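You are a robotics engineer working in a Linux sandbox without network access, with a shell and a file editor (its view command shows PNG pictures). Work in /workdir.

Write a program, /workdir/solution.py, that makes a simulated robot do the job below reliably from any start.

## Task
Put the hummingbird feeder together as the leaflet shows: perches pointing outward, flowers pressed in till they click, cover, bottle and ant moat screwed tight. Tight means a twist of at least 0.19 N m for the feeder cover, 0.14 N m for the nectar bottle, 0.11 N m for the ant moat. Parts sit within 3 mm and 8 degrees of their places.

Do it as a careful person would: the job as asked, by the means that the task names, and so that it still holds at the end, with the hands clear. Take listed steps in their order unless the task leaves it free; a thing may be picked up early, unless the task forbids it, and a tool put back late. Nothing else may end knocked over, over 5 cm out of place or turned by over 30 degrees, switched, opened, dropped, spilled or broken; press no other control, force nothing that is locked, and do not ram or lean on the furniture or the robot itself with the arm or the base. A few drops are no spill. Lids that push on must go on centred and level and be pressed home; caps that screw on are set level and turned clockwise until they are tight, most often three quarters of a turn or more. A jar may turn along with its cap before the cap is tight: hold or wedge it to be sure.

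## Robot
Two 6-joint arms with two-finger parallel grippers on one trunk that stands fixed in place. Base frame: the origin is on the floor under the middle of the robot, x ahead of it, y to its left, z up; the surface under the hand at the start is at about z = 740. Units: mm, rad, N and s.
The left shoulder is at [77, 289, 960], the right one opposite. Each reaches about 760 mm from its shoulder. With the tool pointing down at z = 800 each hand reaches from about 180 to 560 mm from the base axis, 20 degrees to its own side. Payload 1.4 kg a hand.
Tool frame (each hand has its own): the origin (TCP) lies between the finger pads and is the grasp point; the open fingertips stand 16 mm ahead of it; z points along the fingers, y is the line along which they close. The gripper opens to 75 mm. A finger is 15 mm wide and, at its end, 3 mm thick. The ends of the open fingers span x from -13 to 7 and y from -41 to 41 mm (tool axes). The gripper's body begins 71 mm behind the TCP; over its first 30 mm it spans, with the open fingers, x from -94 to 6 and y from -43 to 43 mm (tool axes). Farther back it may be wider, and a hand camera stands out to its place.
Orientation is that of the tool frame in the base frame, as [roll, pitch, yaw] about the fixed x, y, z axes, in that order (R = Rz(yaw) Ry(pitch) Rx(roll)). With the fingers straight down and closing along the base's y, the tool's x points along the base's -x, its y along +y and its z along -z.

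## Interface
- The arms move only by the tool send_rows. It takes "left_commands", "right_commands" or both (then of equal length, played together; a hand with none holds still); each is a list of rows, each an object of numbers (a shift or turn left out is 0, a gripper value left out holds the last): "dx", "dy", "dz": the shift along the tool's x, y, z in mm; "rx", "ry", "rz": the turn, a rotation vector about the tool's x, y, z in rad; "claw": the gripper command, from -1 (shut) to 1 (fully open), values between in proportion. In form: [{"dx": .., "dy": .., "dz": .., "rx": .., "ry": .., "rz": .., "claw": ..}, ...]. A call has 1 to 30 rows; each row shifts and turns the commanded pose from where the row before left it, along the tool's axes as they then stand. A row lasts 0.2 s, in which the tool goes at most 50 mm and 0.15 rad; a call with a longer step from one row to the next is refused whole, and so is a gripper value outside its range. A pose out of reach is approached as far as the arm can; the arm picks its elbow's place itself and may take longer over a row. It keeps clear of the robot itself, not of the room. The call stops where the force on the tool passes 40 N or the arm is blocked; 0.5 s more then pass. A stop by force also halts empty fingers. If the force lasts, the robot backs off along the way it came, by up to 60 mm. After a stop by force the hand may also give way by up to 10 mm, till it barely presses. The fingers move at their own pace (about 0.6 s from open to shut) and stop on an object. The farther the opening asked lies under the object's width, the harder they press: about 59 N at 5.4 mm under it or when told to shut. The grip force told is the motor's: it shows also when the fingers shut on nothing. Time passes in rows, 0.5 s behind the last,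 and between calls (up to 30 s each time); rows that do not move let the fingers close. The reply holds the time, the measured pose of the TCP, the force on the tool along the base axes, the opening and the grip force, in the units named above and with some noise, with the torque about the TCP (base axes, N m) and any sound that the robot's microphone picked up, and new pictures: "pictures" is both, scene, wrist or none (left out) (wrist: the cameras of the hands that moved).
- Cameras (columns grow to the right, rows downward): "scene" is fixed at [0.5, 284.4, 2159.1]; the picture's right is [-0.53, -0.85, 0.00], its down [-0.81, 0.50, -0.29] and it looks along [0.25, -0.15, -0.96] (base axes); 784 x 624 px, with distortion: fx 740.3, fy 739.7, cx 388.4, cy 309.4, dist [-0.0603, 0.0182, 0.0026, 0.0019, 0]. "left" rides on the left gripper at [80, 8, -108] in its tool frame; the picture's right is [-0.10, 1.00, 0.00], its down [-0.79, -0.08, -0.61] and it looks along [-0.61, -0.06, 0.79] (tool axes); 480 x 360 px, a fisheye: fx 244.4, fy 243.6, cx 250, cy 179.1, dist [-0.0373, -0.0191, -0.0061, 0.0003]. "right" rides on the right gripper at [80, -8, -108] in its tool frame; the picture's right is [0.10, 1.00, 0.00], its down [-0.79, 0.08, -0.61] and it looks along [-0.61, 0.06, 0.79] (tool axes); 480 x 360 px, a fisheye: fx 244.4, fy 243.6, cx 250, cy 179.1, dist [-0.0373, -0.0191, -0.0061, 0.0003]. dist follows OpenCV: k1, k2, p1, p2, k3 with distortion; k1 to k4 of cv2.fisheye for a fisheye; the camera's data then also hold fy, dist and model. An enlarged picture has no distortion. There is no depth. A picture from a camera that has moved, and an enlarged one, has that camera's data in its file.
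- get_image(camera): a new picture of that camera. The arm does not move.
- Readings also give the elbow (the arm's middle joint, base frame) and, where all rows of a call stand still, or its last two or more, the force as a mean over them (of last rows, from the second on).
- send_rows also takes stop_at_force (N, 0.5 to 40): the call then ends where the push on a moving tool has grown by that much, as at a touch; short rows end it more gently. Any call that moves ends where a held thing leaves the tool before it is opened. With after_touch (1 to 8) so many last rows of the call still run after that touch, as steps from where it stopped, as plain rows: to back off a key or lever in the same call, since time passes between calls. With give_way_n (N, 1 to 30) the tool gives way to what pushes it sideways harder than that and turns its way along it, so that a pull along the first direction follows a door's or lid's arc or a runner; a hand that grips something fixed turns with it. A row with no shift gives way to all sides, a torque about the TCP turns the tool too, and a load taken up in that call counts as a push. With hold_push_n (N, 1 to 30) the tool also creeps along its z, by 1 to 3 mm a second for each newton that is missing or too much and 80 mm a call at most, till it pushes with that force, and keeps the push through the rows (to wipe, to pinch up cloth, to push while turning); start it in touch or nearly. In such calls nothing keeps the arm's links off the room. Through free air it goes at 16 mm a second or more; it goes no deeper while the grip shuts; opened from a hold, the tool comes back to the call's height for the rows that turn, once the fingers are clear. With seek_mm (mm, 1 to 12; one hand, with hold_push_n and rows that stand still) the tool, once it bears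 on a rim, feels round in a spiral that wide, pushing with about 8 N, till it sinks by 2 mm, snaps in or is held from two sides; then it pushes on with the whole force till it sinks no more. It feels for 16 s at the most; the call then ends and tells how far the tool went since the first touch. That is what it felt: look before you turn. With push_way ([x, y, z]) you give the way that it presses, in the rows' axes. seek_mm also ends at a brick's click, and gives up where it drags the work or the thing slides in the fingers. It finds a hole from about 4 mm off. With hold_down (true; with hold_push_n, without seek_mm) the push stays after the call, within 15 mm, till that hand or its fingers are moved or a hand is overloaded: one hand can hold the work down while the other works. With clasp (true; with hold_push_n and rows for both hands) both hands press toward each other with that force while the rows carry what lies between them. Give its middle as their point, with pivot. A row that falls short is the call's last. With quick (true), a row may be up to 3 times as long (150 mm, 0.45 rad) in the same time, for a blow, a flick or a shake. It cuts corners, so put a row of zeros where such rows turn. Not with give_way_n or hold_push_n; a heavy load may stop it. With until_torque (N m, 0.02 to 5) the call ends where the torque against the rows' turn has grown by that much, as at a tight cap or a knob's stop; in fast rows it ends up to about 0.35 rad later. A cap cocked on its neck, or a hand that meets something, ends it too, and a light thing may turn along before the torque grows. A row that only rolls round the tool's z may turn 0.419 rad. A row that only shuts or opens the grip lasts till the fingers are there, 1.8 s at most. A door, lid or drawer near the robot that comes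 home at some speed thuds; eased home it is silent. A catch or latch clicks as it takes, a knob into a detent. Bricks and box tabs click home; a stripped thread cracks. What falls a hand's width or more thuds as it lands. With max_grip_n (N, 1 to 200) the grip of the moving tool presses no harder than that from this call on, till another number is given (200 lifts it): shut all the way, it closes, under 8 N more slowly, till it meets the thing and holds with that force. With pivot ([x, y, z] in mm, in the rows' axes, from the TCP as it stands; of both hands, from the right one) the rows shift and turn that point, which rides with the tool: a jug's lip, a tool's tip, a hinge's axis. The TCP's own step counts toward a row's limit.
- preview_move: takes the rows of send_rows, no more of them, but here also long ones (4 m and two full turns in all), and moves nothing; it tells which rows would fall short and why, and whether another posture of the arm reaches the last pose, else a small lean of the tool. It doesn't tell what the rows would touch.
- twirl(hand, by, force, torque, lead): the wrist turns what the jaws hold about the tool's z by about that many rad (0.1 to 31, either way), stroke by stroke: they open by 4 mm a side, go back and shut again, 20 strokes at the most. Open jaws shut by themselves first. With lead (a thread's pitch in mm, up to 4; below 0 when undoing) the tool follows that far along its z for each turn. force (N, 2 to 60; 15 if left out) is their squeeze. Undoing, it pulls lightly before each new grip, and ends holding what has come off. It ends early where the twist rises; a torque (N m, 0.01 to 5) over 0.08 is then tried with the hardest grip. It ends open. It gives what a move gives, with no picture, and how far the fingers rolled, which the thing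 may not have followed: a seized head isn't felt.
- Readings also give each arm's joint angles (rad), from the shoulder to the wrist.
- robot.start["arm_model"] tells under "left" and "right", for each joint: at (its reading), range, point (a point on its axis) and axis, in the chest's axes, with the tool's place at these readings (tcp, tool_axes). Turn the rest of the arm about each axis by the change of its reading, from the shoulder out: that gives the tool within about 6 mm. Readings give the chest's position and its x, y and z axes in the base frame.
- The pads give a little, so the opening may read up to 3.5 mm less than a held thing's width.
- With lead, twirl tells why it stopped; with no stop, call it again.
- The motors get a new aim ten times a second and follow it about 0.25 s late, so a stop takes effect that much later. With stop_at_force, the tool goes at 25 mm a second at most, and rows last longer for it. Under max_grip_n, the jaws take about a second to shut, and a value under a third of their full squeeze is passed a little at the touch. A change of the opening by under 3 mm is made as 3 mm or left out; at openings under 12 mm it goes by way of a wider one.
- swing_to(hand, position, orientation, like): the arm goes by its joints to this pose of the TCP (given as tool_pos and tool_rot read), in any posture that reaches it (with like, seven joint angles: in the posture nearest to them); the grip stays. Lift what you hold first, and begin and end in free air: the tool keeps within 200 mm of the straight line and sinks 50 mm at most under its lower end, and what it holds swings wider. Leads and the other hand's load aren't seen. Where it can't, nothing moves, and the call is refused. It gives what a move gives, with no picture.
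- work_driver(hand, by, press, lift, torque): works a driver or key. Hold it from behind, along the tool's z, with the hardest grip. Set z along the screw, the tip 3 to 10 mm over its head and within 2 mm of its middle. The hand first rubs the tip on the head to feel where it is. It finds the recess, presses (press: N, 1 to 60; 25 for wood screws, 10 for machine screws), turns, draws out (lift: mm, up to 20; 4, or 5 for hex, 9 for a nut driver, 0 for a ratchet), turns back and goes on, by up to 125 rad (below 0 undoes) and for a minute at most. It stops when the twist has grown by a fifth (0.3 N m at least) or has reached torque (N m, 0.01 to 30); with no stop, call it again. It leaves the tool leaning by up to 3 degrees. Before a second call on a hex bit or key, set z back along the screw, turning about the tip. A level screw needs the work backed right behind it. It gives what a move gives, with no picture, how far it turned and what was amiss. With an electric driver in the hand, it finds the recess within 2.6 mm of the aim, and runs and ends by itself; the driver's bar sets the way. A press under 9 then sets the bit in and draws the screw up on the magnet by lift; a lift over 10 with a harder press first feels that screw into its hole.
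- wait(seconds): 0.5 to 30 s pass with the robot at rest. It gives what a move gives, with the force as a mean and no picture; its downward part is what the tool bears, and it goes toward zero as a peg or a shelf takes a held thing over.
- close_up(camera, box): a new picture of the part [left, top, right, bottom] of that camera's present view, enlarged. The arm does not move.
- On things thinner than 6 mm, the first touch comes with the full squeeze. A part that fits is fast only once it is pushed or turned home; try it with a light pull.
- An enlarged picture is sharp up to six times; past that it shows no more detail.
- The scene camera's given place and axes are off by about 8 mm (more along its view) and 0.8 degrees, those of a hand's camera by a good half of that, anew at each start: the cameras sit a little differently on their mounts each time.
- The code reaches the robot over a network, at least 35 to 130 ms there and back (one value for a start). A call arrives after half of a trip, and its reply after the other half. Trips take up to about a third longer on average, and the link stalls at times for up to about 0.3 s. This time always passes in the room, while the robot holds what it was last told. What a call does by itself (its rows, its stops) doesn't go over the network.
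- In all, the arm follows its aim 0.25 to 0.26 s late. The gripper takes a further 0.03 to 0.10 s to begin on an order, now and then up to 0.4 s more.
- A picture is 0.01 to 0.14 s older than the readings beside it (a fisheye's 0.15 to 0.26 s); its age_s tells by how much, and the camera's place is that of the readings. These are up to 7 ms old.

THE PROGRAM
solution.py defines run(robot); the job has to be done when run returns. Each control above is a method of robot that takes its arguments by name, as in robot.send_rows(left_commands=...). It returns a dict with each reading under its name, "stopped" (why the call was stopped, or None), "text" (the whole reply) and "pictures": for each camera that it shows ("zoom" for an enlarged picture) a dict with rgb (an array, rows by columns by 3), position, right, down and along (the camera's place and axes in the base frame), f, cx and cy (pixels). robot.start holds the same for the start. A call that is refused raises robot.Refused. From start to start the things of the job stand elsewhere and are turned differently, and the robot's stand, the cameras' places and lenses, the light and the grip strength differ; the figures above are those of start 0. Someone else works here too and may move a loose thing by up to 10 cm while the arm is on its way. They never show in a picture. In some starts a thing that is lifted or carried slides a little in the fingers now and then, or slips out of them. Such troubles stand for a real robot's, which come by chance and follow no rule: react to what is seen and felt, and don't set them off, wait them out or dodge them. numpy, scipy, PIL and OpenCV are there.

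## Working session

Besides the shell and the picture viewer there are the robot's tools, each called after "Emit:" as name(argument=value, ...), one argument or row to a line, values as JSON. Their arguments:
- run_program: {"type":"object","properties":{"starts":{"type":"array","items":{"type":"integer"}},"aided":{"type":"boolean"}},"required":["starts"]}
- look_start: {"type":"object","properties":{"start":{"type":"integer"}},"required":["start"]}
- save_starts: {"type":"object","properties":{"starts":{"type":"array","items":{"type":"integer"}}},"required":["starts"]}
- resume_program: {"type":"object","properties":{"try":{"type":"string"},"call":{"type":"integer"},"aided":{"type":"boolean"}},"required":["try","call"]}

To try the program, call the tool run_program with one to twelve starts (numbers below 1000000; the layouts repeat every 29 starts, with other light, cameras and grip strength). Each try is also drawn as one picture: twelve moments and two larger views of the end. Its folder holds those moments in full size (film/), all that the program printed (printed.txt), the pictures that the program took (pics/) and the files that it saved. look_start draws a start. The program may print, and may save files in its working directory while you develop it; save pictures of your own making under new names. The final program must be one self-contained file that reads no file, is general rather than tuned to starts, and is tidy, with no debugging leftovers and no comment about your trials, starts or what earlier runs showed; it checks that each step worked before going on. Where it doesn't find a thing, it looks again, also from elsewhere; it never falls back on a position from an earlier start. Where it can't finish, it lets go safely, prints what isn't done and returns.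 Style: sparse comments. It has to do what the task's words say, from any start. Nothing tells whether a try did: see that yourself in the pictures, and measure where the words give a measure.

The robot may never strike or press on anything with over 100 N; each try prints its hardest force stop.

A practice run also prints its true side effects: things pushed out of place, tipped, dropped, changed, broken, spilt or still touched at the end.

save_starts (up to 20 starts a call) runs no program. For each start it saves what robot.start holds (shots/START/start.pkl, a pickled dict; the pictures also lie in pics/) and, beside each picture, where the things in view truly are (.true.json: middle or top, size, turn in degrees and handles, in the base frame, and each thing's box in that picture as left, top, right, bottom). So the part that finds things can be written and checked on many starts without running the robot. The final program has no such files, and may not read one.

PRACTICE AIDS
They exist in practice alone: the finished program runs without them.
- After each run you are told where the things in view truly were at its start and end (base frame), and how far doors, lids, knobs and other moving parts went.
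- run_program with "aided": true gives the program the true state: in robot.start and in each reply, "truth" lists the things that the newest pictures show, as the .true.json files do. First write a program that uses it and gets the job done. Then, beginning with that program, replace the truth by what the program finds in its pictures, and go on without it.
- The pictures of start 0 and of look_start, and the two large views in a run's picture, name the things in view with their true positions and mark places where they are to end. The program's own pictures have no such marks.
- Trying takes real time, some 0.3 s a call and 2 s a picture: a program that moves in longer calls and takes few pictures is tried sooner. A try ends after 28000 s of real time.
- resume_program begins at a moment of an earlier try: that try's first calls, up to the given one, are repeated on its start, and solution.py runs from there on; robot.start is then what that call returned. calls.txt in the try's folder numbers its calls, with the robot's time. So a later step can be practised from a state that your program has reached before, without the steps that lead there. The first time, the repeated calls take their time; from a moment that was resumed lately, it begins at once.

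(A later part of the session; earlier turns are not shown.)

```bash
cd /workdir/dev; cat src/g_plan* 
```

```text
# ---------------------------------------------------------------- planning

class Grip:
    """A way to hold a shape: tool poses in its frame, one for each turn of it that makes no difference."""

    def __init__(self, poses, width, opening, cost, kind):
        self.poses, self.width, self.opening, self.cost, self.kind = poses, width, opening, cost, kind


def grip_margin(shape, hold, width):
    """By how much the hand may be off before its pads miss the gripped faces or land on wider parts."""
    points = moved(inverse(hold), shape.surface)
    depth, wider = pad_depth(points), abs(points[:, 1]) > width / 2 + 1.3
    if min(piece.distance(points, 5) for piece in gripper(width + 2.5).pieces) < 0.3:
        return -np.inf
    near = ~wider & (depth > -3)
    bites = [depth[near & (out > out[near].max() - 0.4)].max() for out in (points[:, 1], -points[:, 1])]
    return min(min(bites) - 1, -depth[wider & (abs(points[:, 1]) < width / 2 + 10)].max(initial=-9))


def make_grips(shape, spins, *families):
    """Families give kind, frames whose y is the closing line, width, opening, pitches, depths and cost.

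    Of the depths, the surest is kept, and the shallowest that will do: it leaves most room at the fingertips.
    """
    grips = []
    for kind, bases, width, opening, pitches, depths, cost in families:
        for base, pitch in itertools.product(bases, pitches):
            options = []
            for rank, depth in enumerate(depths):
                holds = [base @ turn(Y, 180 - pitch) @ shift(x=aside, z=-depth) for aside in (1.5, -0.5, 3.5)]
                risks = [1.6 * max(2.4 - grip_margin(shape, hold, width), 0) ** 2 + 0.1 * i for i, hold in enumerate(holds)]
                if min(risks) < 5:
                    options.append(Grip(spins @ holds[np.argmin(risks)], width, opening, cost + 0.12 * rank + min(risks), kind))
            grips += dict.fromkeys(sorted(options, key=lambda grip: grip.cost)[:1] + options[-1:])
    return grips


def all_grips():
    round_spins, both = turn(Z, np.arange(0, 360, 20)), turn(Z, np.array([0, 180]))
    circle = range(-180, 180, 10)
    return {
        BASIN: make_grips(BASIN, BASIN.symmetries,
                          ('main', shift(77, 0, 9) @ both, 19.5, 40, range(-30, 51, 10), (10, 13), 0)),
        COVER: make_grips(COVER, round_spins, ('main', [shift(z=22)], 36.8, 56, range(-30, 51, 10), (9, 12), 0)),
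        PERCH: make_grips(PERCH, np.eye(4)[None],
                          ('main', shift(2.5, 0, 7) @ both, 15.6, 31, circle, (11, 13.5), 0),
                          ('rod', [shift(23, 0, 7.88) @ turn(X, roll) @ end for roll in range(0, 360, 15) for end in both],
                           5.3, 19, (-15, 0, 20, 40), (11,), 1.5),
                          ('ends', shift(2.5, 0, 7.88) @ both @ turn(Z, 90), 18.6, 34, (-70, -55, -40, -28, 28, 40, 55, 70), (20.8,), 3.0),
                          ('peg', shift(0, 0, 0.8) @ turn(X, np.array([-90, 90])), 25, 40, circle, (11,), 2.0)),
        FLOWER: make_grips(FLOWER, round_spins,
                           ('main', [shift(z=8.3)], 13.6, 29, circle, np.arange(10, 17.0), 0),
                           ('petals', [shift(z=1.2)], 26.5, 42, circle, (8, 10, 12), 1.2)),
        BOTTLE: make_grips(BOTTLE, round_spins,
                           ('main', [shift(z=95)], 55.4, 75, range(-150, 151, 10), (3,), 0),
                           ('main', [shift(z=72), shift(z=120)], 55.4, 75, range(-150, 151, 10), (3,), 0.4),
                           ('neck', [shift(z=11)], 26, 46, range(-150, 151, 10), (8,), 3.0)),
        MOAT: make_grips(MOAT, round_spins, ('main', [shift(z=24.5)], 44.2, 64, circle, (6, 10), 0)),
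    }


# Poses in which a part may be set down between two grips, with their cost.
RESTS = {BASIN: [(way, 0) for way in turns([0], 0, (0, 24, 48))], COVER: [(np.eye(4), 0)],
         PERCH: [(way, 0) for way in turns([PERCH_REST], 30)],
         FLOWER: [(np.eye(4), 0.3)] + [(way, 0) for way in turns([46, 124], 30)]
         + [(way, 1.0) for way in turns([60, 110], 30)],
         BOTTLE: [(way, 0) for way in turns([90], 20)],
         MOAT: [(np.eye(4), 0)] + [(way, 0) for way in turns([90], 30)] + [(way, 1.0) for way in turns([12], 30)]}
HANDLES = {PERCH: (2.5, 0, 7), FLOWER: (0, 0, 5.5), MOAT: (0, 0, 23)}
REGRIP = 5.0
FEEDER_RADIUS = 122.0


class Planner:
    def __init__(self, room):
        self.room, self.grips, self.reserved = room, all_grips(), None
        self.tried, self.shunned = None, []

    def shun(self):
        """Steers later plans away from the tool pose that was tried last."""
        self.shunned += [self.tried] * bool(self.tried)
        self.tried = None

    def failed(self, arm, poses):
        """How often an arm had a setback at poses much like these."""
        return sum(((poses[..., :3, :3] * tool[:3, :3]).sum((-1, -2)) > 2.8) & (norm(poses[..., :3, 3] - tool[:3, 3]) < 25)
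                   for other, tool in self.shunned if other is arm)

    def free_places(self, *without):
        """Grid points over the part of the table that things have stood on, with the free radius at each."""
        axes, low, high = self.room.ground()
        grid = np.stack(np.meshgrid(*(np.arange(a, b, 10) for a, b in zip(low, high))), -1).reshape(-1, 2)
        inside = np.minimum(grid - low, high - grid).min(1)
        points = np.vstack([moved(thing.pose(), thing.shape.surface) for thing in self.room.known(*without)])
        return grid @ axes, cKDTree(points[:, :2]).query(grid @ axes)[0], inside

    def way(self, place):
        """Where the feeder's axis passes on its way to a place: once it has parts, it is slid there."""
        basin = self.room.basin
        return np.linspace(basin.pose()[:2, 3], place, 7)[1 if self.room.parts(basin) else -1:]

    def spots(self, thing):
        places, free, inside = self.free_places(thing)
        size = norm(thing.shape.corners[:, :2] if thing.shape in FLAT else thing.shape.corners - thing.shape.centre).max()
        if self.reserved is not None:
            free = np.minimum(free, norm(places - self.way(self.reserved)[:, None]).min(0) - FEEDER_RADIUS)
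        usable = (free > size + 12) & (inside > min(size, 45))
        reach = [norm(places - arm.shoulder[:2, 3]) for arm in self.room.arms]
        base = 3 * np.clip(size + 55 - free, 0, None) + 0.1 * norm(places - thing.middle()[:2]) + np.where(usable, 0, np.inf)
        wishes = [np.maximum(*reach), norm(places - thing.middle()[:2])]
        wishes += [abs(radius - best) for radius in reach for best in (400, 470)]
        chosen = []
        for wish in wishes:
            cost = base + wish + sum(500 * (norm(places - spot) < 45) for spot in chosen)
            if np.isfinite(cost.min()):
                chosen.append(places[cost.argmin()])
        return chosen

    def rests(self, thing):
        return [(thing.shape.resting(way, spot), cost) for spot in self.spots(thing) for way, cost in RESTS[thing.shape]]

    def strain(self, arm, poses, opening, floor=TABLE):
        """How awkward tool poses are for an arm's joints, and a guess at their crowding from the surface below."""
        spare = arm.solve(poses)[1]
        lowest = (poses[..., 2, :3] @ gripper(opening).hull.T).min(-1) + poses[..., 2, 3] - floor
        lean = 180 - tilt(poses)
        cost = 9 / np.maximum(spare, 3) + (lean / 50) ** 2 + 2.5 * self.failed(arm, poses)
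        return np.where((spare > 3) & (lowest > 1.5), cost, np.inf), 4 / np.clip(lowest, 1.5, 3.2)

    @staticmethod
    def slant(poses):
        """The cost of fitting a small part with a leaning hand, which skids, or with a flat view, which misleads."""
        view = np.degrees(np.arcsin(-poses[..., 2, :3] @ (-0.6, 0, 0.8)))
        return (np.clip(168 - tilt(poses), 0, None) / 10) ** 2 + (np.clip(48 - view, 0, None) / 11) ** 2

    def crowding(self, arm, tool, opening, obstacles):
        """The cost of what stands near a grip and its approach."""
        if min(arm.solve(shift(z=25) @ tool)[1], arm.solve(tool @ shift(z=-45))[1]) < 1.5:
            return np.inf
        spare = np.inf
        for back in (0, 20, 45):
            spare = min(spare, self.room.clearance(arm, tool @ shift(z=-back), opening, obstacles))
            if spare < 1.0:
                return np.inf
        return 4.0 / spare

    def pinches(self, arm, thing):
        """Grips that take a part as it lies, however it may turn as the fingers close. They only serve to set it down."""
        handle, usual = moved(thing.pose(), HANDLES[thing.shape]), self.grips[thing.shape][0].poses
        heading = np.degrees(np.arctan2(*(handle - arm.shoulder[:3, 3])[1::-1]))
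        choices = itertools.product((-40, 0, 40), (0, 15, 26, 34, 41, 47, 53), range(-112, 113, 16), (10, 14))
        tools = np.array([pointing_down(handle, heading + yaw, lean, roll) @ shift(x=1.5, z=-depth)
                          for yaw, lean, roll, depth in choices])
        for hold in inverse(thing.pose()) @ tools[self.strain(arm, tools, 0)[0] < np.inf]:
            points = moved(inverse(hold), thing.shape.surface)
            points = points[pad_depth(points) > -1.5]
            first, second = (points[side > side.max() - 1].mean(0) for side in (points[:, 1], -points[:, 1]))
            width = np.ptp(points[:, 1])
            skew = norm((first - second)[::2]) / width
            if skew < 0.6 and pad_depth(np.array([first, second])).min() > 1.5:
                poses = usual @ inverse(usual[0]) @ hold @ shift(y=(first + second)[1] / 2)
                yield arm, Grip(poses, width, width + 14, 4 + 8 * skew + width / 6, 'rough')

    def drag(self, thing, way):
        """The best arm, grip and tool pose to shift a thing over the table."""
        options = []
        for arm, grip in itertools.product(self.room.arms, self.grips[thing.shape]):
            tools = thing.pose() @ grip.poses
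            costs = self.strain(arm, np.array([tools, way @ tools]), grip.opening)[0].sum(0) + grip.cost
            options += [(cost, arm, grip, tool) for cost, tool in zip(costs, tools) if cost < np.inf]
        obstacles = {arm: self.room.obstacles(arm, thing, parked=True) for arm in self.room.arms}
        for _, arm, grip, tool in sorted(options, key=lambda option: option[0]):
            if self.crowding(arm, tool, grip.opening, obstacles[arm]) < 2:
                return arm, grip, tool
        raise Setback(f'no way was found to shift the {thing.shape.name}')

    def plan(self, thing, goals):
        moves = self.cheapest(thing, goals)[1]
        if not moves:
            raise Setback(f'no way was found to take the {thing.shape.name} to its place')
        return moves

    def cheapest(self, thing, goals):
        """The cost and the chain of moves (arm, grip, tool pose to take it, tool pose to leave it, whether at a goal)."""
        holds = [(arm, grip) for arm in self.room.arms for grip in self.grips[thing.shape]]
        best = self.chain(thing, holds, [], goals)
        if best[0] > 2 * REGRIP + 2:
            best = min(best, self.chain(thing, holds, self.rests(thing), goals), key=lambda result: result[0])
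        if best[0] > 2 * REGRIP + 12 and thing.shape in HANDLES and not thing.parent:
            holds += [hold for arm in self.room.arms for hold in self.pinches(arm, thing)]
            best = min(best, self.chain(thing, holds, self.rests(thing), goals), key=lambda result: result[0])
        return best

    def chain(self, thing, holds, rests, goals):
        holder = self.room.holder(thing)
        if holder:
            used = holder.hold
            poses = used.poses @ inverse(used.poses[0]) @ inverse(thing.local)
            holds = holds + [(holder, Grip(poses, used.width, used.opening, used.cost, used.kind))]
        places = np.array([thing.pose()] + [pose for pose, _ in rests] + [pose for pose, _ in goals])
        tolls = np.array([0] + [cost for _, cost in rests + goals])
        first_goal = len(places) - len(goals)
        seats = (places[:, 2, :3] @ thing.shape.hull.T).min(1) + places[:, 2, 3] > TABLE + 2
        seats[:first_goal] = False
        floors = np.where(seats, np.minimum(places[:, 2, 3] - 1, TABLE + 35), TABLE)[:, None]
        costs, guesses = np.stack([self.strain(arm, places[:, None] @ grip.poses, grip.opening, floors) for arm, grip in holds], 2)
        costs += guesses + [[grip.cost / 2] for _, grip in holds]
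        if thing.shape in (PERCH, FLOWER):
            costs[seats] += np.stack([self.slant(places[seats, None] @ grip.poses) for _, grip in holds], 1)
        costs[first_goal:, [grip.kind == 'rough' for _, grip in holds]] = np.inf
        if holder:
            costs[0] = np.inf
            costs[0, -1] = 0
        obstacles = {arm: self.room.obstacles(arm, thing, parked=True) for arm in self.room.arms}
        checked, best = set(), costs.min(2)
        for _ in range(1500 if goals else 0):
            steps = self.shortest(best, tolls, first_goal, bool(holder))
            if steps is None:
                break
            total, steps = steps
            visits = [(place, hold, costs[place, hold].argmin()) for start, hold, end in steps for place in (start, end)]
            fresh = [visit for visit in visits[bool(holder):] if visit not in checked]
            if not fresh:
                tools = [places[place] @ holds[hold][1].poses[spin] for place, hold, spin in visits]
                return total, [(*holds[hold], tools[2 * i], tools[2 * i + 1], end >= first_goal)
                               for i, (_, hold, end) in enumerate(steps)]
            for place, hold, spin in fresh:
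                arm, grip = holds[hold]
                checked.add((place, hold, spin))
                crowding = self.crowding(arm, places[place] @ grip.poses[spin], grip.opening, obstacles[arm])
                costs[place, hold, spin] += crowding - guesses[place, hold, spin]
                best[place, hold] = costs[place, hold].min()
        return np.inf, None

    @staticmethod
    def shortest(costs, tolls, first_goal, held):
        """Cheapest run of (place, hold, place) from place 0 to a goal."""
        reached, layers, result = np.r_[0, np.full(len(costs) - 1, np.inf)], [], None
        for depth in range(4 if first_goal > 1 else 1):
            taking = reached[:first_goal, None] + costs[:first_goal]
            if held and depth:
                taking[:, -1] = np.inf
            leaving = taking.min(0) + costs
            reached = leaving.min(1) + tolls + REGRIP
            reached[0] = np.inf
            layers.append((taking.argmin(0), leaving.argmin(1)))
            end = first_goal + reached[first_goal:].argmin()
            if reached[end] < (result[0] if result else np.inf):
                result = reached[end], []
                for starts, holds in layers[::-1]:
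                    result[1].insert(0, (starts[holds[end]], holds[end], end))
                    end = starts[holds[end]]
        return result
```

```bash
cd /workdir/dev; cat src/h_job* 
```

```text
# ---------------------------------------------------------------- handling

SQUEEZE = {BASIN: [200], COVER: [200], PERCH: [200], FLOWER: [6, 200], BOTTLE: [30], MOAT: [30]}
TILES = np.array([(x, y, TABLE + 8) for x in (310, 470, 630) for y in range(-550, 551, 220)], float)


class Handler:
    """Finds things, picks them up and puts them down."""

    def __init__(self, robot):
        self.robot, self.room = robot, Room(robot)
        self.planner, self.strayed = Planner(self.room), []

    def missing(self):
        return [thing for thing in self.room.things if not thing.known]

    def park(self, *arms):
        for arm in arms:
            if gap(arm.pose(), self.room.home(arm))[0] > 20:
                self.room.travel(arm, self.room.home(arm))

    def view(self, arm, points, distances, rate, *without, leans=(-15, 0, 15, 30)):
        """Takes the camera to a free viewpoint that has little in its way and rates low by its joint angles and offset."""
        room, place = self.room, points.mean(0)
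        floor = TABLE + (210 if not room.bottle.known else 110 if self.missing() else 70)
        poses = room.viewpoints(arm, place, distances, leans, floor)
        costs = rate(arm.solve(poses)[0], (poses @ arm.camera.local)[:, :3, 3] - place)
        costs += 200 * room.hidden(arm, poses, points, *without) + 1000 * self.planner.failed(arm, poses)
        obstacles, load = room.obstacles(arm), arm.load and (arm.load.shape, arm.load.local)
        for pose in poses[np.argsort(costs)[:np.isfinite(costs).sum()]]:
            if room.clearance(arm, pose, arm.opening, obstacles, load, 50) > 40:
                self.planner.tried = arm, pose
                room.travel(arm, pose)
                return True

    def views(self, count, arm, points, distances, *without, **options):
        """Yields at near and steep viewpoints that show points from different sides."""
        sides = []

        def rate(angles, offsets):
            likeness = np.max([unit(offsets) @ side for side in sides] + [np.full(len(offsets), 0.4)], 0)
            ease = 0.2 * norm(angles[:, 3:]) + 0.2 * norm(offsets) - 100 * unit(offsets)[:, 2]
            return np.where(likeness < 0.95, ease + 250 * likeness, np.inf)

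        while len(sides) < count and self.view(arm, points, distances, rate, *without, **options):
            sides.append(unit(arm.camera.pose()[:3, 3] - points.mean(0)))
            yield

    def survey(self):
        room = self.room
        blind = [arm for arm in room.arms if not room.find_fingers(arm)]
        self.park(*room.arms)
        room.scan(self.missing())
        for arm in room.arms:
            self.calibrate(arm, arm in blind)
            self.park(arm)
        self.search(self.missing())
        room.footprints = [thing.corners() for thing in room.known()]

    def calibrate(self, arm, blind):
        """Looks at the large things from postures that differ most, which shows the arm's errors."""
        room, postures = self.room, [arm.solve(arm.pose())[0]]
        blind = blind and not room.find_fingers(arm)
        marks = sorted((thing for thing in room.known() if thing.shape in FLAT[:3]),
                       key=lambda thing: norm(thing.middle() - arm.shoulder[:3, 3]))
        for mark in [*marks[:2], room.basin, *marks[:2]]:
            if mark.known and self.view(arm, mark.middle()[None], (240, 310, 380),
                                        lambda angles, _: -np.min([norm(angles - posture) for posture in postures], 0), mark):
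                postures.append(arm.solve(arm.pose())[0])
                blind = blind and not room.find_fingers(arm)
                if room.look(arm, mark) is False:
                    self.lose(mark)
                if self.missing():
                    room.discover(room.snap(arm.camera), self.missing(), limit=1)

    def lose(self, thing):
        if self.room.holder(thing):
            self.room.holder(thing).load = None
        thing.hang(None, thing.pose(), np.eye(6))
        thing.known = thing.fitted = False
        self.strayed.append(thing)

    def search(self, things, lenience=0.0):
        """Looks for lost things with the hands' cameras where they are, from above, and then from place to place."""
        room, tiles, visited = self.room, list(TILES), []

        def lost():
            return [thing for thing in things if not thing.known]

        def visit(place, count, distances):
            arm = room.arms[int(place[1] < 0)]
            self.park(room.other(arm))
            for _ in self.views(count, arm, place + box((-8, 8), (-8, 8), [0]), distances):
                room.discover(room.snap(arm.camera), lost() if lenience else self.missing(), lenience)
                if not lost():
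                    return

        room.hints = []
        for arm in room.arms:
            if lost() and gap(arm.pose(), room.home(arm))[0] > 20:
                room.discover(room.snap(arm.camera), lost())
        if lost():
            self.park(*room.arms)
            room.scan(self.missing())
        while lost() and tiles:
            shapes, last = [thing.shape for thing in lost()], lost()[0].middle()
            hints = [place for shape, place in room.hints if shape in shapes] + [last] * bool(last[2] > 500)
            hints = [place for place in hints if all(norm(place - spot) > 45 for spot in visited)]
            if hints and len(visited) < 6:
                visited.append(min(hints, key=lambda place: norm(place - last)))
                visit(visited[-1], 2, (220, 280))
            else:
                tiles.sort(key=lambda place: norm(place - last))
                visit(tiles.pop(0), 1, (260, 330))
                if len(tiles) % 6 == 0:
                    room.discover(room.snap(room.scene), lost())

    def sight(self, arm, thing, *focus):
        seen = self.room.look(arm, thing, *focus)
        if seen is False and (thing is not arm.load or not arm.holds()):
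            self.lose(thing)
            raise Setback(f'the {thing.shape.name} is not where it was')
        return seen

    def close_on(self, arm, thing, grip):
        arm.hold = grip
        for force in SQUEEZE[thing.shape]:
            arm.grip(0, force)
            print('   gripped', self.robot.n, thing.shape.name, arm.opening, grip.width, round(grip.cost, 1), arm.reply[arm.side + '_wrist_force'])  # DEV
            if grip.kind == 'rough':
                grip.width = max(arm.opening, 8)
            if not arm.holds():
                raise Setback(f'the grip on the {thing.shape.name} failed')

    def grasp(self, arm, thing, grip, tool):
        """Closes a hand on a thing, unless it turns out to lie otherwise than was planned for."""
        room, planned, root = self.room, thing.pose(), self.room.root(thing)
        hold = inverse(planned) @ tool

        def aim():
            self.sight(arm, root)
            pose = thing.shape.nearest(thing.pose(), planned) @ hold
            floor = max(TABLE, thing.corners()[:, 2].min())
            return shift(z=max(0, floor + 1 - moved(pose, gripper(grip.opening).hull)[:, 2].min())) @ pose

        def as_planned():
            return alike(planned, thing.shape.nearest(thing.pose(), planned))

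        self.park(room.other(arm))
        self.planner.tried = arm, tool
        room.travel(arm, tool @ shift(z=-50), grip.opening)
        for back in (22, 0):
            goal = aim()
            if not as_planned():
                return False
            miss = arm.approach(goal @ shift(z=-back), goal @ shift(z=-back - 12), 0.9, 1 if back else 4,
                                aim if thing.shape is FLOWER and not back else None)
        if not as_planned():
            return False
        if miss > (2.5 if thing.shape in HANDLES else 5):
            raise Setback(f'the hand did not get to the {thing.shape.name}')
        print('   aimed', self.robot.n, untwist(inverse(arm.pose()) @ thing.shape.nearest(thing.pose(), planned) @ hold))  # DEV
        self.close_on(arm, thing, grip)
        aside = untwist(inverse(arm.pose()) @ thing.shape.nearest(thing.pose(), planned) @ hold)[1]
        root.local = shift(*(-aside * arm.pose()[:3, 1])) @ root.local
        return True

    def way_out(self, thing):
        """Shifts that lift a thing; if it lies under another, they draw it out first."""
        room = self.room
        points = np.vstack([moved(other.pose(), other.shape.surface) for other in room.known(thing)])
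        points = points[points[:, 2] > thing.corners()[:, 2].min() + 2]

        def spare(way):
            near = moved(inverse(way @ thing.pose()), points)
            return min(piece.distance(near, 3) for piece in thing.shape.pieces)

        least = min(spare(np.eye(4)), 2) - 1
        for reach, heading in [(0, 0), *itertools.product((15, 30, 45), range(0, 360, 30))]:
            x, y, _ = moved(turn(Z, heading), (reach, 0, 0))
            ways = [shift(x / 2, y / 2, 3), *(shift(x, y, z) for z in (3, 10, 17, 25))]
            if all(spare(way) > least for way in ways):
                return ways if reach else [shift(z=12), shift(z=25)]
        return [shift(z=12), shift(z=25)]

    def pick(self, arm, thing, grip, tool):
        if self.grasp(arm, thing, grip, tool):
            thing.hang(arm.hand, thing.pose(), variance(1.5, 1.5, 1.5, 4, 4, 4))
            arm.load = thing
            ways = self.way_out(thing)
            print('   way out', ways[-1][:3, 3]) if len(ways) > 2 else 0  # DEV
            arm.go(np.repeat(ways @ arm.pose(), 1 + (len(ways) > 2), 0))
            self.sight(arm, thing)

    def release(self, arm, parent=None, slack=1.0):
        thing = arm.load
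        arm.grip(arm.hold.opening)
        thing.hang(parent, thing.pose(), variance(*[slack] * 3, *[2 * slack] * 3))
        arm.load = None

    def set_down(self, arm, tool):
        room, thing = self.room, arm.load
        self.planner.tried = arm, tool
        room.travel(arm, shift(z=20) @ tool)
        held = thing.local
        self.sight(arm, thing)
        if gap(held, thing.local)[1] > 14:
            return
        tool = shift(z=TABLE - moved(tool @ thing.local, thing.shape.corners)[:, 2].min()) @ tool
        arm.approach(shift(z=4) @ tool, shift(z=16) @ tool, 1.5, 2)
        arm.line(shift(z=-1.5) @ tool, 3.0)
        self.release(arm, slack=3.0)
        if thing.shape in FLAT:
            room.lay(thing, thing.pose(), 4, 4)
        arm.line(arm.pose() @ shift(z=-45))
        self.sight(arm, thing)

    def fetch(self, thing, goals):
        """Gets a thing into a hand that can take it to one of the goals: that arm, and its tool's pose there."""
        for _ in range(12):
            moves = self.planner.plan(thing, goals)
            arm, grip, take, leave, there = moves[0]
            print(' plan', self.robot.n, thing.shape.name, [(m[0].side, m[1].kind, round(180 - tilt(m[2])), round(180 - tilt(m[3])), m[3][:3, 3].round()) for m in moves])  # DEV
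            if arm.load is not thing:
                self.pick(arm, thing, grip, take)
            elif not there:
                self.set_down(arm, leave)
            else:
                return arm, leave
        raise Setback(f'the {thing.shape.name} could not be taken the right way round')

    def carry(self, thing, goals):
        for _ in range(3):
            self.set_down(*self.fetch(thing, goals))
            if not self.room.holder(thing):
                return
        raise Setback(f'the {thing.shape.name} keeps turning in the hand')

    def empty_hands(self, keep=None):
        for arm in self.room.arms:
            if arm.load not in (None, keep):
                self.carry(arm.load, self.planner.rests(arm.load))

    def back_off(self):
        """After a setback: notes what has slipped out, lets go of what is not carried and draws the hands back."""
        self.planner.shun()
        for arm in self.room.arms:
            if arm.load and not arm.holds():
                self.lose(arm.load)
            if not arm.load and arm.hold and arm.opening < arm.hold.opening - 5:
                arm.grip(arm.hold.opening)
            if gap(arm.pose(), self.room.home(arm))[0] > 20:
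                ways = [shift(z=30) @ arm.pose()] * bool(arm.load) + [arm.pose() @ shift(z=-back) for back in (40, 20)]
                arm.line(next((way for way in ways if arm.solve(way)[1] > 0), arm.pose()))

    def attempt(self, step, *arguments, tries=8):
        for _ in range(tries):
            try:
                return step(*arguments)
            except (Setback, self.robot.Refused, np.linalg.LinAlgError, cv2.error) as error:
                trouble = error
                print('Setback:', trouble)
                print('SETBACK', self.robot.n, trouble)  # DEV
                self.back_off()
        raise Unfinished(trouble)

    def give_up(self):
        """Puts down what the hands hold and draws them back."""
            self.attempt(self.empty_hands, tries=3)
        for arm in self.room.arms:
                if arm.load:
                    arm.line(shift(z=TABLE - arm.load.corners()[:, 2].min()) @ arm.pose(), 5.0, stop_at_force=10)
                    self.release(arm)
                self.back_off()
                self.attempt(self.park, arm, tries=3)
```

```bash
cd /workdir/dev; cat src/i_feeder* 
```

```text
# ---------------------------------------------------------------- assembly

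# Heights of a part on the one that takes it: at the first touch, at rest, and home.
HEIGHTS = {COVER: (27.4, 24.8, 20.65), PERCH: (LUG_TOP + PEG, LUG_TOP, LUG_TOP), FLOWER: (COVER_FACE + STEM, COVER_FACE, COVER_FACE),
           BOTTLE: (SOCKET_TOP, 20.7, 12.3), MOAT: (173.4, 166.8, 162.6)}
PLACES = {PERCH: [turn(Z, angle) @ shift(LUG_RADIUS) for angle in FIFTHS],
          FLOWER: [turn(Z, angle) @ shift(PORT_RADIUS) for angle in FIFTHS]}
SEARCH = [np.eye(4)] * 4 + [shift(*moved(turn(Z, 137 * i), (radius, 0, 0))) for i, radius in enumerate(np.linspace(0.9, 1.7, 5))]
# The push while screwing. The feeder turns on the table at about 0.025 N m for each newton, well over tight.
PUSH = {COVER: 20, BOTTLE: 15, MOAT: 12}
TURN_GRIP = {COVER: (33, 36.8, 55), BOTTLE: (123, 55.4, 75), MOAT: (30.5, 44.2, 64)}


class Builder(Handler):
    def parent(self, thing):
        room = self.room
        return {COVER: room.basin, PERCH: room.basin, FLOWER: room.cover, BOTTLE: room.cover, MOAT: room.bottle}[thing.shape]

    def need(self, *things):
        strayed, self.strayed = self.strayed, []
        self.search([*things, *strayed])
        self.search(things, lenience=0.12)
        for thing in things:
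            if not thing.known:
                raise Unfinished(f'a {thing.shape.name} was not found')

    def loose(self):
        room = self.room
        return [thing for thing in room.known(room.basin, room.board, room.block) if thing.parent is None]

    def apart(self, things, place):
        """How near things come to the feeder's axis on its way to a place."""
        points = [moved(thing.pose(), thing.shape.surface)[:, :2] for thing in things]
        return cKDTree(np.vstack([*points, (0, 0)])).query(self.planner.way(place))[0].min(0)

    def site(self):
        """Where to build: one hand must get straight above the tall feeder, and the other must reach its side."""
        room = self.room
        places, _, inside = self.planner.free_places()
        here = room.basin.pose()[:2, 3]
        stay = norm(places - here).argmin()
        places[stay] = here
        free = self.apart([thing for thing in (room.board, room.block) if thing.known], places)
        cost = 0.08 * np.clip(FEEDER_RADIUS + 8 - free, 0, None) + 0.1 * np.clip(65 - inside, 0, None) + 1.5
        cost[(free < 98) | (inside < 28)] += 100
        cost[stay] -= 1.5
        if room.parts(room.basin):
            cost += np.minimum(norm(places - here), 1.5) + 0.02 * norm(places - here)
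        for thing in self.loose():
            cost += (self.apart([thing], places) < FEEDER_RADIUS) * (3.0 if thing is room.bottle else 1.0)
        totals = []
        for arm in room.arms:
            offsets = places - arm.shoulder[:2, 3]
            tools = turn(Z, np.degrees(np.arctan2(offsets[:, 1], offsets[:, 0])) + [[0], [50]]) @ turn(Y, 174)
            tools[..., :2, 3], tools[..., 2, 3] = places, [[TABLE + 40], [TABLE + 235]]
            spare = arm.solve(tools)[1].min(0)
            across = norm(places - room.other(arm).shoulder[:2, 3])
            totals.append(cost + 15 / np.maximum(spare, 0.5) + 0.025 * np.clip(across - 450, 0, None) + 100 * (across > 660))
        return places[np.min(totals, 0).argmin()]

    def settle(self):
        """Sees that the basin stands on a good site with room around it."""
        room, basin, planner = self.room, self.room.basin, self.planner
        self.need(basin)
        if planner.reserved is None or norm(basin.pose()[:2, 3] - planner.reserved) > 25:
            planner.reserved = self.site()
            print('site', planner.reserved, basin.pose()[:2, 3])  # DEV
        place = planner.reserved
        for thing in self.loose():
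            if self.apart([thing], place) < FEEDER_RADIUS - 8:
                self.empty_hands()
                self.carry(thing, planner.rests(thing))
        if norm(basin.pose()[:2, 3] - place) > 25 or basin.parent:
            self.empty_hands(basin)
            if room.parts(basin):
                self.slide(place)
            else:
                self.carry(basin, [(shift(*place, TABLE) @ turn(Z, yaw), 0) for yaw in range(0, 72, 12)])

    def slide(self, place):
        """Moves the half-built feeder over the table."""
        room, basin = self.room, self.room.basin
        handle = room.bottle if room.bottle.parent is room.cover else room.cover
        arm, grip, tool = self.planner.drag(handle, shift(*(place - basin.pose()[:2, 3])))
        if self.grasp(arm, handle, grip, tool):
            start, goal = arm.pose(), shift(*(place - basin.pose()[:2, 3])) @ arm.pose()
            arm.line(goal, 5.0)
            arm.approach(goal, goal, 3.0, 1)
            arm.grip(grip.opening)
            room.lay(basin, shift(*(arm.pose() - start)[:2, 3]) @ basin.pose(), 4, 8)
            arm.line(arm.pose() @ shift(z=-45))
            self.refind(arm)

    def refind(self, arm):
        """Finds the feeder anew, however it has turned."""
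        room, basin = self.room, self.room.basin
        match = room.recognise(room.zoom(arm.camera, basin.corners(), 22), basin, basin.middle())
        print('   refind', self.robot.n, np.round(room.last, 2))  # DEV
        if not match:
            self.lose(basin)
            raise Setback('the feeder is not where it was')
        room.adopt(arm.camera, basin, match)

    def over(self, thing, seat):
        return inverse(self.parent(thing).pose() @ seat) @ thing.pose()

    def height(self, arm, seat):
        """Of the held part over its seat, allowing for how the arm bends."""
        return self.over(arm.load, seat)[2, 3] + 0.1 * max(arm.lift() - 2, 0)

    def see_seat(self, arm, seat, eyes):
        """Looks at the held part and its seat with the cameras of some arms: whether the seat shows."""
        room, thing = self.room, arm.load
        base = room.bottle if thing is room.moat else room.basin
        around = (self.parent(thing).pose() @ seat)[None, :3, 3], 55 if thing.shape in PLACES else 80
        verdicts = []
        for eye in eyes:
            verdicts.append(room.look(eye, base, *around * (base is room.basin)))
            if eye is not arm:
                room.look(eye, thing)
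        if False in verdicts and True not in verdicts:
            self.lose(base)
            raise Setback('the feeder is not where it was')
        return True in verdicts

    def watch(self, arm, seat):
        """Has the other hand look at the held part and its seat from two sides, and stay; gives the arms that can see."""
        room, thing, helper = self.room, arm.load, self.room.other(arm)
        outlines = [(45, HEIGHTS[thing.shape][1] - 15), (12, HEIGHTS[thing.shape][0] + 20)]
        points, eyes = moved(self.parent(thing).pose() @ seat, lathe(outlines, 6)), [arm]
        with contextlib.suppress(Setback):
            for _ in self.views(2, helper, points, (230, 290, 350), thing, self.parent(thing), leans=(0, 15, 30, 45)):
                eyes = [arm, helper]
                room.look(helper, room.bottle if thing is room.moat else room.basin)
                room.look(helper, thing)
        return eyes

    def line_up(self, arm, seat, height, eyes):
        """Brings the held part to a height over its seat, looking after each move."""
        room, thing, sightings = self.room, arm.load, []

        def aim():
            sightings.append(self.see_seat(arm, seat, eyes))
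            print('      over', self.robot.n, untwist(inverse(shift(z=height)) @ self.over(thing, seat)))  # DEV
            return self.parent(thing).pose() @ seat @ shift(z=height) @ inverse(thing.local)

        self.sight(arm, thing)
        goal = aim()
        if not alike(goal, arm.pose(), 40) or arm.approach(goal, shift(z=11) @ goal, 0.5, 6, aim) > 4:
            raise Setback(f'the {thing.shape.name} could not be lined up')
        if not any(sightings) and not room.track(room.zoom(room.scene, room.basin.corners(), 20), room.basin):
            self.lose(room.basin)
            raise Setback('the feeder does not show')

    def misjudged(self, arm, seat, touch):
        """A part that has missed its hole stands at a known height, which tells the camera's error of distance."""
        arm.push(3, 4)
        self.sight(arm, arm.load)
        self.see_seat(arm, seat, [arm])
        place = self.over(arm.load, seat)[:3, 3]
        ray = unit(place - (inverse(self.parent(arm.load).pose() @ seat) @ arm.camera.pose())[:3, 3])
        print('   misjudged', self.robot.n, place - (0, 0, touch), ray)  # DEV
        return ray * np.clip((place[2] - touch) / min(ray[2], -0.5), -4, 4)

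    def vacant(self, shape):
        taken = [part.local[:2, 3] for part in self.room.parts(self.room.basin) if part.shape is shape]
        return [place for place in PLACES.get(shape, [np.eye(4)]) if all(norm(place[:2, 3] - at) > 10 for at in taken)]

    def seats(self, thing):
        return [(self.parent(thing).pose() @ place @ shift(z=HEIGHTS[thing.shape][1]), 0) for place in self.vacant(thing.shape)]

    def set_in(self, thing):
        """Takes a part to a free place on the feeder and lowers it till it rests there."""
        touch, rest, _ = HEIGHTS[thing.shape]
        arm, tool = self.fetch(thing, self.seats(thing))
        seat = inverse(self.parent(thing).pose()) @ tool @ thing.local @ shift(z=-rest)
        self.planner.tried = arm, tool
        self.park(self.room.other(arm))
        self.room.travel(arm, shift(z=touch - rest + 18) @ tool)
        errors, eyes = [], [arm]
        for count, aside in enumerate(SEARCH):
            if count == (0 if thing.shape in (BOTTLE, MOAT) else 2):
                errors, eyes = [], self.watch(arm, seat)
                self.planner.tried = arm, tool
            aimed = seat @ shift(*np.mean(errors[-3:] or [(0, 0, 0)], 0)) @ aside
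            self.line_up(arm, aimed, touch + 4, eyes)
            if self.lower(arm, aimed):
                self.park(self.room.other(arm))
                return arm, aimed
            if len(eyes) == 1 and abs(self.height(arm, aimed) - touch) < 3.5:
                errors.append(self.misjudged(arm, seat, touch))
            arm.go(arm.straight(shift(z=touch + 12 - self.height(arm, aimed)) @ arm.pose()))
        raise Setback(f'the {thing.shape.name} did not go in')

    def lower(self, arm, seat):
        """Lowers the held part in two steps: whether it has gone into its seat."""
        touch, rest, _ = HEIGHTS[arm.load.shape]
        arm.sounds = ''
        for goal, limit in ((touch - 5.5, touch - 2.6), (rest - 1.5, (touch + rest) / 2)):
            arm.go(arm.straight(shift(z=min(0, goal - self.height(arm, seat))) @ arm.pose(), 2.0))
            print('   down', self.robot.n, self.height(arm, seat).round(1), round(max(limit, rest + 1.3), 1), arm.reply[arm.side + '_wrist_force'], arm.sounds)  # DEV
            if self.height(arm, seat) > max(limit, rest + 1.3) and not arm.sounds:
                return False
        return True

    def let_go(self, arm, height):
        """Leaves the held part on the seat that it is nearest to."""
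        thing = arm.load
        arm.push(1)
        self.release(arm)
        parent, pose = self.parent(thing), self.over(thing, np.eye(4))
        seat = min(PLACES.get(thing.shape, [np.eye(4)]), key=lambda place: gap(place, pose)[0])
        rotation = seat if thing.shape is PERCH else levelled(pose)
        thing.hang(parent, parent.pose() @ frame(rotation[:3, :3], seat[:3, 3]) @ shift(z=height), variance(0.5, 0.5, 1, 1, 1, 3))

    def insert(self, thing):
        """Puts in a perch, or a flower, which has to click."""
        arm, seat = self.set_in(thing)
        home = HEIGHTS[thing.shape][2]
        for force in (12, 20, 30, 30) if thing.shape is FLOWER else (8,):
            if not arm.sounds:
                arm.push(force)
        height = self.height(arm, seat)
        print('   pushed', self.robot.n, (height - home).round(1), arm.sounds)  # DEV
        if height > home + (2 if thing.shape is FLOWER else 5) and not arm.sounds:
            raise Setback(f'the {thing.shape.name} did not go home')
        self.let_go(arm, home)
        arm.line(arm.pose() @ shift(z=-40))
        if not self.check(arm, thing):
            raise Setback(f'the {thing.shape.name} does not sit right')

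    def check(self, arm, thing):
        """Counts a perch or flower as fitted if it is seen to sit where it belongs."""
        self.sight(arm, self.room.basin)
        seen, parent = self.sight(arm, thing), self.parent(thing)
        homes = [place @ shift(z=HEIGHTS[thing.shape][2]) for place in PLACES[thing.shape]]
        pose = self.over(thing, np.eye(4))
        home = min(homes, key=lambda home: gap(home, pose)[0])
        distance, angle = gap(home, pose)[0], gap(home, pose)[1] if thing.shape is PERCH else tilt(pose)
        print('   check', thing.shape.name, seen, untwist(inverse(home) @ pose))  # DEV
        if distance > 2.8 or angle > 8 or not seen:
            thing.hang(None, thing.pose(), variance(2, 2, 2, 4, 4, 4))
            return False
        thing.hang(parent, thing.pose(), variance(0.5, 0.5, 1, 1, 1, 3))
        thing.fitted = True
        return True

    def inspect(self, thing):
        """Looks at a perch or flower that seems to be in its place, though it was not seen to go there."""
        place = thing.middle()
        self.empty_hands()
        arm = min(self.room.arms, key=lambda arm: norm(arm.shoulder[:3, 3] - place))
        self.park(self.room.other(arm))
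        return any(self.check(arm, thing) for _ in self.views(2, arm, place[None], (190, 240, 300), thing)) or self.check(arm, thing)

    def arc(self, arm, thing, lean):
        """The longest run of free tool poses, clockwise round a part, relative to its foot."""
        height, _, opening = TURN_GRIP[thing.shape]
        ring = turn(Z, -np.arange(0, 360, 7.5)) @ shift(z=height) @ turn(Y, 180 - lean) @ shift(x=1.5)
        tools, obstacles = shift(*thing.pose()[:3, 3]) @ ring, self.room.obstacles(arm, thing, parked=True)
        spare = np.minimum(arm.solve(tools)[1], arm.solve(shift(z=13) @ tools)[1])
        free = [room > 3 and self.room.clearance(arm, tool, opening, obstacles) > 2 for room, tool in zip(spare, tools)]
        runs = [list(run) for good, run in itertools.groupby(range(2 * len(ring)), lambda i: free[i % len(ring)]) if good]
        return ring[np.array(max(runs, key=len, default=[]), int)[:30] % len(ring)]

    def circling(self, thing, ring):
        """The poses of a ring where the part now stands."""
        height = np.array([0, 0, TURN_GRIP[thing.shape][0]])
        return shift(*(moved(thing.pose(), height) - height)) @ ring

    def hover(self, thing):
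        """Brings the hand that can turn a part farthest over it: that arm and its ring."""
        arcs = []
        for lean in (0, 12, 24):
            if all(len(ring) < 22 for _, ring in arcs):
                arcs += [(arm, self.arc(arm, thing, lean)) for arm in self.room.arms]
        arm, ring = max(arcs, key=lambda pair: len(pair[1]))
        if len(ring) < 9:
            self.planner.reserved = None
            self.settle()
            raise Setback(f'no hand could turn the {thing.shape.name}')
        self.empty_hands()
        self.park(self.room.other(arm))
        start = self.circling(thing, ring)[0]
        self.room.travel(arm, self.room.raised(arm, start, 34), TURN_GRIP[thing.shape][2])
        self.sight(arm, self.room.basin)
        goal = self.room.raised(arm, self.circling(thing, ring)[0], 17)
        if gap(goal, start)[0] > 45:
            raise Setback('the feeder was moved')
        arm.approach(goal, shift(z=10) @ goal, tries=1)
        return arm, ring

    def stroke(self, arm, thing, ring, angle, push, **limit):
        """Turns a part clockwise while pressing on it: whether the torque ended that, and how far the hand went."""
        room, grip = self.room, Grip(None, *TURN_GRIP[thing.shape][1:], 0, 'main')

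        def progress():
            return int(np.argmin([gap(arm.pose(), tool)[1] for tool in ring]))

        if progress():
            arm.go(shift(z=5) @ self.circling(thing, ring)[progress()::-1])
        self.sight(arm, room.basin)
        if thing is not room.cover:
            room.look(arm, thing)
        path = self.circling(thing, ring)[:int(round(angle / 7.5)) + 1]
        if gap(path[0], arm.pose())[0] > 30:
            raise Setback('the feeder was moved')
        arm.approach(path[0], shift(z=12) @ path[0], 1.0, 3)
        self.close_on(arm, thing, grip)
        held = inverse(arm.pose()) @ thing.pose()
        arm.push(push, 4)
        stopped = arm.follow(arm.pose() @ inverse(path[0]) @ path[1:], rest=0, hold_push_n=push, push_way=arm.down(), **limit)
        torque = arm.reply[arm.side + '_moment'][2]  # DEV
        arm.push(1, 4)
        pose = arm.pose() @ held
        arm.grip(grip.opening)
        if thing.fitted:
            room.basin.local = room.basin.local @ turn(Z, -7.5 * progress())
        self.refind(arm)
        if not thing.fitted:
            pose, parent = inverse(thing.parent.pose()) @ pose, thing.parent
            height = max(pose[2, 3], HEIGHTS[thing.shape][2])
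            thing.hang(parent, parent.pose() @ frame(levelled(pose)[:3, :3], (0, 0, height)), variance(0.4, 0.4, 1.5, 0.5, 0.5, 5))
        print('   stroke', self.robot.n, progress() * 7.5, bool(stopped), 'Mz', torque, 'height', thing.local[2, 3].round(1), room.basin.pose()[:2, 3], arm.sounds)  # DEV
        return bool(stopped), 7.5 * progress()

    def screw(self, thing):
        """Turns a part till the whole feeder, pressed on to the table, turns along."""
        room, push = self.room, PUSH[thing.shape]
        arm, ring = self.hover(thing)
        testing = False
        for _ in range(24):
            before = room.basin.pose()
            if testing:
                stopped, _ = self.stroke(arm, thing, ring, 30, push)
            else:
                stopped, _ = self.stroke(arm, thing, ring, 360, push, until_torque=push / 70)
            slip = (10 - untwist(inverse(before) @ room.basin.pose())[5]) % 72 - 10
            print('   slip', slip.round(1))  # DEV
            if testing and slip > 9:
                break
            testing = stopped or slip > 8
        else:
            raise Setback(f'the {thing.shape.name} does not get tight')
        if thing is room.cover:
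            room.turned(room.zoom(arm.camera, thing.corners(), 8), thing)
        else:
            room.look(arm, thing)
        print('   tight', self.robot.n, untwist(thing.local))  # DEV
        if thing.local[2, 3] > HEIGHTS[thing.shape][2] + 2.8 and thing.failures < 5:
            self.stroke(arm, thing, ring[::-1], 360, push)
            raise Setback(f'the {thing.shape.name} jammed before it was home')
        thing.fitted = True

    def present(self, thing):
        """Turns the feeder if that brings a vacant place for a part into much easier reach."""
        room, basin = self.room, self.room.basin
        stand, costs = basin.local, {}
        for angle in (0, 35, 70, 110, 150, 190, 240, 290, 330):
            toll = 4.5 * bool(angle) + angle / 150
            if min(costs.values(), default=np.inf) > toll + 2 * REGRIP:
                basin.local = stand @ turn(Z, -angle)
                costs[angle] = toll + self.planner.cheapest(thing, self.seats(thing))[0]
        basin.local, angle = stand, min(costs, key=costs.get)
        print('   present', angle, np.round(list(costs.values()), 1))  # DEV
        if angle:
            arm, ring = self.hover(room.cover)
            for _ in range(4):
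                if angle > 12:
                    angle -= self.stroke(arm, room.cover, ring, angle, 4)[1]

    def fit(self):
        """Fits the next part, going on from wherever an earlier attempt ended."""
        room, waiting = self.room, self.unfitted()
        thing = min((part for part in waiting if part.shape is waiting[0].shape),
                    key=lambda part: (not part.parent, part.failures + 1.5 * (not part.known), norm(part.middle() - room.basin.middle())))
        thing.failures += 1
        self.need(room.basin, thing)
        placed = thing.parent is self.parent(thing)
        if thing.shape in PLACES:
            placed = placed or any(gap(seat, thing.pose())[0] < 8 for seat, _ in self.seats(thing))
            if not room.holder(thing) and placed and self.inspect(thing):
                return
        if thing.parent is not self.parent(thing):
            self.settle()
            self.empty_hands(thing)
            if thing.shape in PLACES:
                if not room.holder(thing):
                    self.present(thing)
                return self.insert(thing)
            arm, seat = self.set_in(thing)
            arm.push(8)
            self.let_go(arm, self.height(arm, seat))
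            arm.line(arm.pose() @ shift(z=-12 if tilt(arm.pose()) > 165 else -45))
        self.screw(thing)

    def review(self):
        """Looks the feeder over from both sides; a part that is missing from it counts as not fitted."""
        room, basin = self.room, self.room.basin
        self.need(basin)
        verdicts = {part: [] for part in room.parts(basin)}
        for arm in room.arms:
            for _ in self.views(1, arm, moved(basin.pose(), [(0, 0, 85)]), (300, 370), *verdicts):
                self.refind(arm)
                picture = room.zoom(arm.camera, np.vstack([part.corners() for part in verdicts]), 5)
                for part in verdicts:
                    verdicts[part].append(room.track(picture, part) or room.look(arm, part))
                self.park(arm)
        print('   review', [(part.shape.name, seen, untwist(part.local)[2:5].round(1)) for part, seen in verdicts.items()])  # DEV
        for part, seen in verdicts.items():
            if part.shape not in PUSH and False in seen and True not in seen:
                self.lose(part)

    def unfitted(self):
        return [thing for shape in HEIGHTS for thing in self.room.things if thing.shape is shape and not thing.fitted]

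    def build(self):
        self.attempt(self.survey)
        ck.save(self)  # DEV
        self.assemble()

    def assemble(self):
        for _ in range(3):
            while self.unfitted():
                self.attempt(self.fit)
                ck.save(self)  # DEV
            self.attempt(self.review)
            if not self.unfitted():
                return self.attempt(self.park, *self.room.arms)
        raise Unfinished('parts keep coming off')


def run(robot):
    builder = Builder(robot)
    try:
        builder.build()
        print('The feeder is put together.')
    except Exception as error:
        if not isinstance(error, Unfinished): raise  # DEV
        builder.give_up()
        print(f'Not finished: {error}. Not fitted:', ', '.join(thing.shape.name for thing in builder.unfitted()) or 'nothing')
```

```bash
cd /workdir/dev; sed -n 135,180p src/f_room.py; cat sm.py; cat seg; cat calls.py; ls /workdir; ls /workdir/runs 2>/dev/null | tail -15
```

```text
        return True

    def floors(self, thing, eye, place):
        """Heights of the surfaces that a thing may lie on, if it is seen towards a place."""
        floors = [TABLE]
        for other in self.known() if thing.shape not in FLAT else ():
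            pose, core = other.pose(), other.shape.core
            if other.shape in FLAT and core.entry(moved(inverse(pose), eye), (place - eye)[None] @ pose[:3, :3])[0] < np.inf:
                floors.append(pose[2, 3] + core.high[2])
        return floors

    def recognise(self, picture, thing, place, lenience=0.0, ways=None):
        """The best match of a loose thing near a place, searched over the ways that it may lie."""
        shape, eye, parts = thing.shape, picture.camera.pose(), self.parts(thing)
        whole = shape.carrying([(part.shape, inverse(thing.pose()) @ part.pose(), part.fitted) for part in parts])
        others, last = self.around(picture.camera, thing, *parts), inverse(eye) @ thing.pose()
        spread = variance(20, 20, 20, 2, 2, 10) if shape in FLAT else variance(20, 20, 20, 12, 12, 12)

        def unmoved(match):
            return thing.known and shape not in FLAT and alike(shape.nearest(match.pose, last), last)

        def worth(match):
            return match.merit - 4 * (abs(tilt(eye @ match.pose) - USUAL_TILT[shape]) > 6) + 12 * unmoved(match)

        matches = [Match(whole, picture, last, spread, others, 12)] if thing.known else []
        for floor in self.floors(thing, eye[:3, 3], place):
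            poses = []
            for way in ways or (ALL_ROUND if parts else LIKELY[shape]):
                pose = shape.resting(way, place, floor)
                rise = (moved(pose, shape.centre)[2] - place[2]) / (eye[2, 3] - place[2])
                poses.append(inverse(eye) @ shift(*(rise * (eye[:3, 3] - place))[:2]) @ pose)
            poses = [pose for pose in poses if moved(pose, shape.centre)[2] > 40]
            matches += search(whole, picture, poses, spread, others) if poses else []
        if not matches:
            return None
        best = max(matches, key=worth)
        if shape in FLIPS:
            best = max(best, Match(whole, picture, best.pose @ FLIPS[shape], spread, others, 10), key=worth)
        if (thing.known or parts) and best.score > 0.5:
            twins = shape.nearest(best.pose, last) @ shape.symmetries[:None if parts else 1]
            matches = [Match(whole, picture, pose, spread, others, 3) for pose in twins]
            best = max(matches, key=lambda match: match.merit + 8 * (match is matches[0]))
        foot = moved(eye @ best.pose, shape.corners)[:, 2].min() - TABLE
        doubt = 12 + 0.04 * norm(best.pose[:3, 3])
        self.last = best.score, best.merit, foot  # DEV
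        needed = 0.6 if parts else 0.65 if shape.rings or unmoved(best) else 0.75 - lenience
import sys,glob,re
runs=sorted(glob.glob('/workdir/runs/*'))
sel=runs[-int(sys.argv[1]):] if len(sys.argv[1])<3 else [r for r in runs if any(r.split('/')[-1].startswith(a) for a in sys.argv[1:])]
for d in sel:
    L=open(d+'/log.txt').read().split('\n'); out=[]
    for l in L:
        w=l.split()
        if not w: continue
        if w[0]=='SETBACK': out.append('\n  !'+' '.join(w[1:]).replace('the ','')[:110]+';')
        elif w[0]=='plan': out.append(f"{w[2][0]}{l.count('main')+l.count('rod')+l.count('petals')+l.count('neck')}")
        elif w[0]=='CHECKPOINT': out.append(f'[{w[1]}]')
        elif w[0]=='stroke': out.append('s' if w[3]=='False' else 'S')
        elif w[0]=='tight': out.append('T'+re.findall(r'-?\d+\.?\d*',l)[3])
        elif w[0]=='down': out.append('v')
        elif w[0]=='pushed': out.append('*' if 'heard' in l else '.')
        elif w[0] in('Not','The') or 'Error' in l: out.append('\n  '+l[:200])
    print(d.split('/')[-1],' '.join(out).replace('v v','vv').replace('s s','ss').replace('s s','ss'))
#!/bin/bash
# seg run a b : log lines between call numbers
./lg $1 ${4:-150} | awk -v a=$2 -v b=$3 '{if($2 ~ /^[0-9]+$/) n=$2} n>=a && n<=b' | grep -v '^Setback'
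import sys,glob
from dv import *
from rec import *
def brief(path,a,b,text=False):
    L=load(path); off=0
    try: off=int(open(path.replace('rec.pkl','offset')).read())
    except Exception: pass
    for i,(n,kw,r) in enumerate(L):
        if not a<=i+off<=b or n=='start': continue
        if n in('close_up','get_image'): print(i+off,n,kw.get('camera')); continue
        side=kw.get('hand') or ('left' if 'left_commands' in kw else 'right'); rows=kw.get(side+'_commands',[])
        s=np.array([[q.get(k,0) for k in ROW_KEYS] for q in rows]).reshape(-1,6).sum(0); s[3:]=np.degrees(s[3:])
        o={k:v for k,v in kw.items() if 'commands' not in k and k!='hand'}
        print(i+off,n[:5],side[0],len(rows),s.round(1),o or '','>',np.array(r[side+'_tool_pos']),'F',np.array(r[side+'_wrist_force']),'M',np.array(r[side+'_moment']),'w',r[side+'_gripper_width'],r[side+'_finger_force'],r['stopped'] or '',extra(r))
def extra(r):
    return ' | '.join(l for l in r['text'].split('\n') if not l.startswith(('time_s','left_','right_','chest','left joints','right joints')))
def pics(path,ns,cols=4,size=300):
    L=load(path); off=0
    try: off=int(open(path.replace('rec.pkl','offset')).read())
    except Exception: pass
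    has=[i+off for i,(n,k,r) in enumerate(L) if n in('close_up','get_image')]; ns=[min(has,key=lambda h:abs(h-n)) for n in ns]
    import os; ov=lambda n:path.replace('rec.pkl',f'ov_{n}.jpg')
    ims=[cv2.imread(ov(n))[...,::-1] if os.path.exists(ov(n)) else list(dec(L[n-off][2])['pictures'].values())[0]['rgb'] for n in ns]; mont(ims,min(cols,len(ims)),size,labels=ns)
if __name__=='__main__':
    p=folder(sys.argv[1])+'/rec.pkl'
    if sys.argv[2]=='p': pics(p,[int(a) for a in sys.argv[4:]],4,int(sys.argv[3]))
    else: brief(p,int(sys.argv[2]),int(sys.argv[3]))
def picture(run,n,room,side):
    p=folder(run)+'/rec.pkl'; L=load(p)
    try: off=int(open(p.replace('rec.pkl','offset')).read())
    except Exception: off=0
    cam=room.scene if side=='scene' else room.arms[side=='right'].camera
    return Picture(list(dec(L[n-off][2])['pictures'].values())[0],cam,cam.balance)
dev
kin0.py
pics
runs
shots
solution.py
start0
summ.py
043_start6
044_start5
045_start5
046_start10
046_start11
046_start12
046_start13
046_start14
046_start15
046_start16
046_start17
046_start18
046_start7
046_start8
046_start9
```

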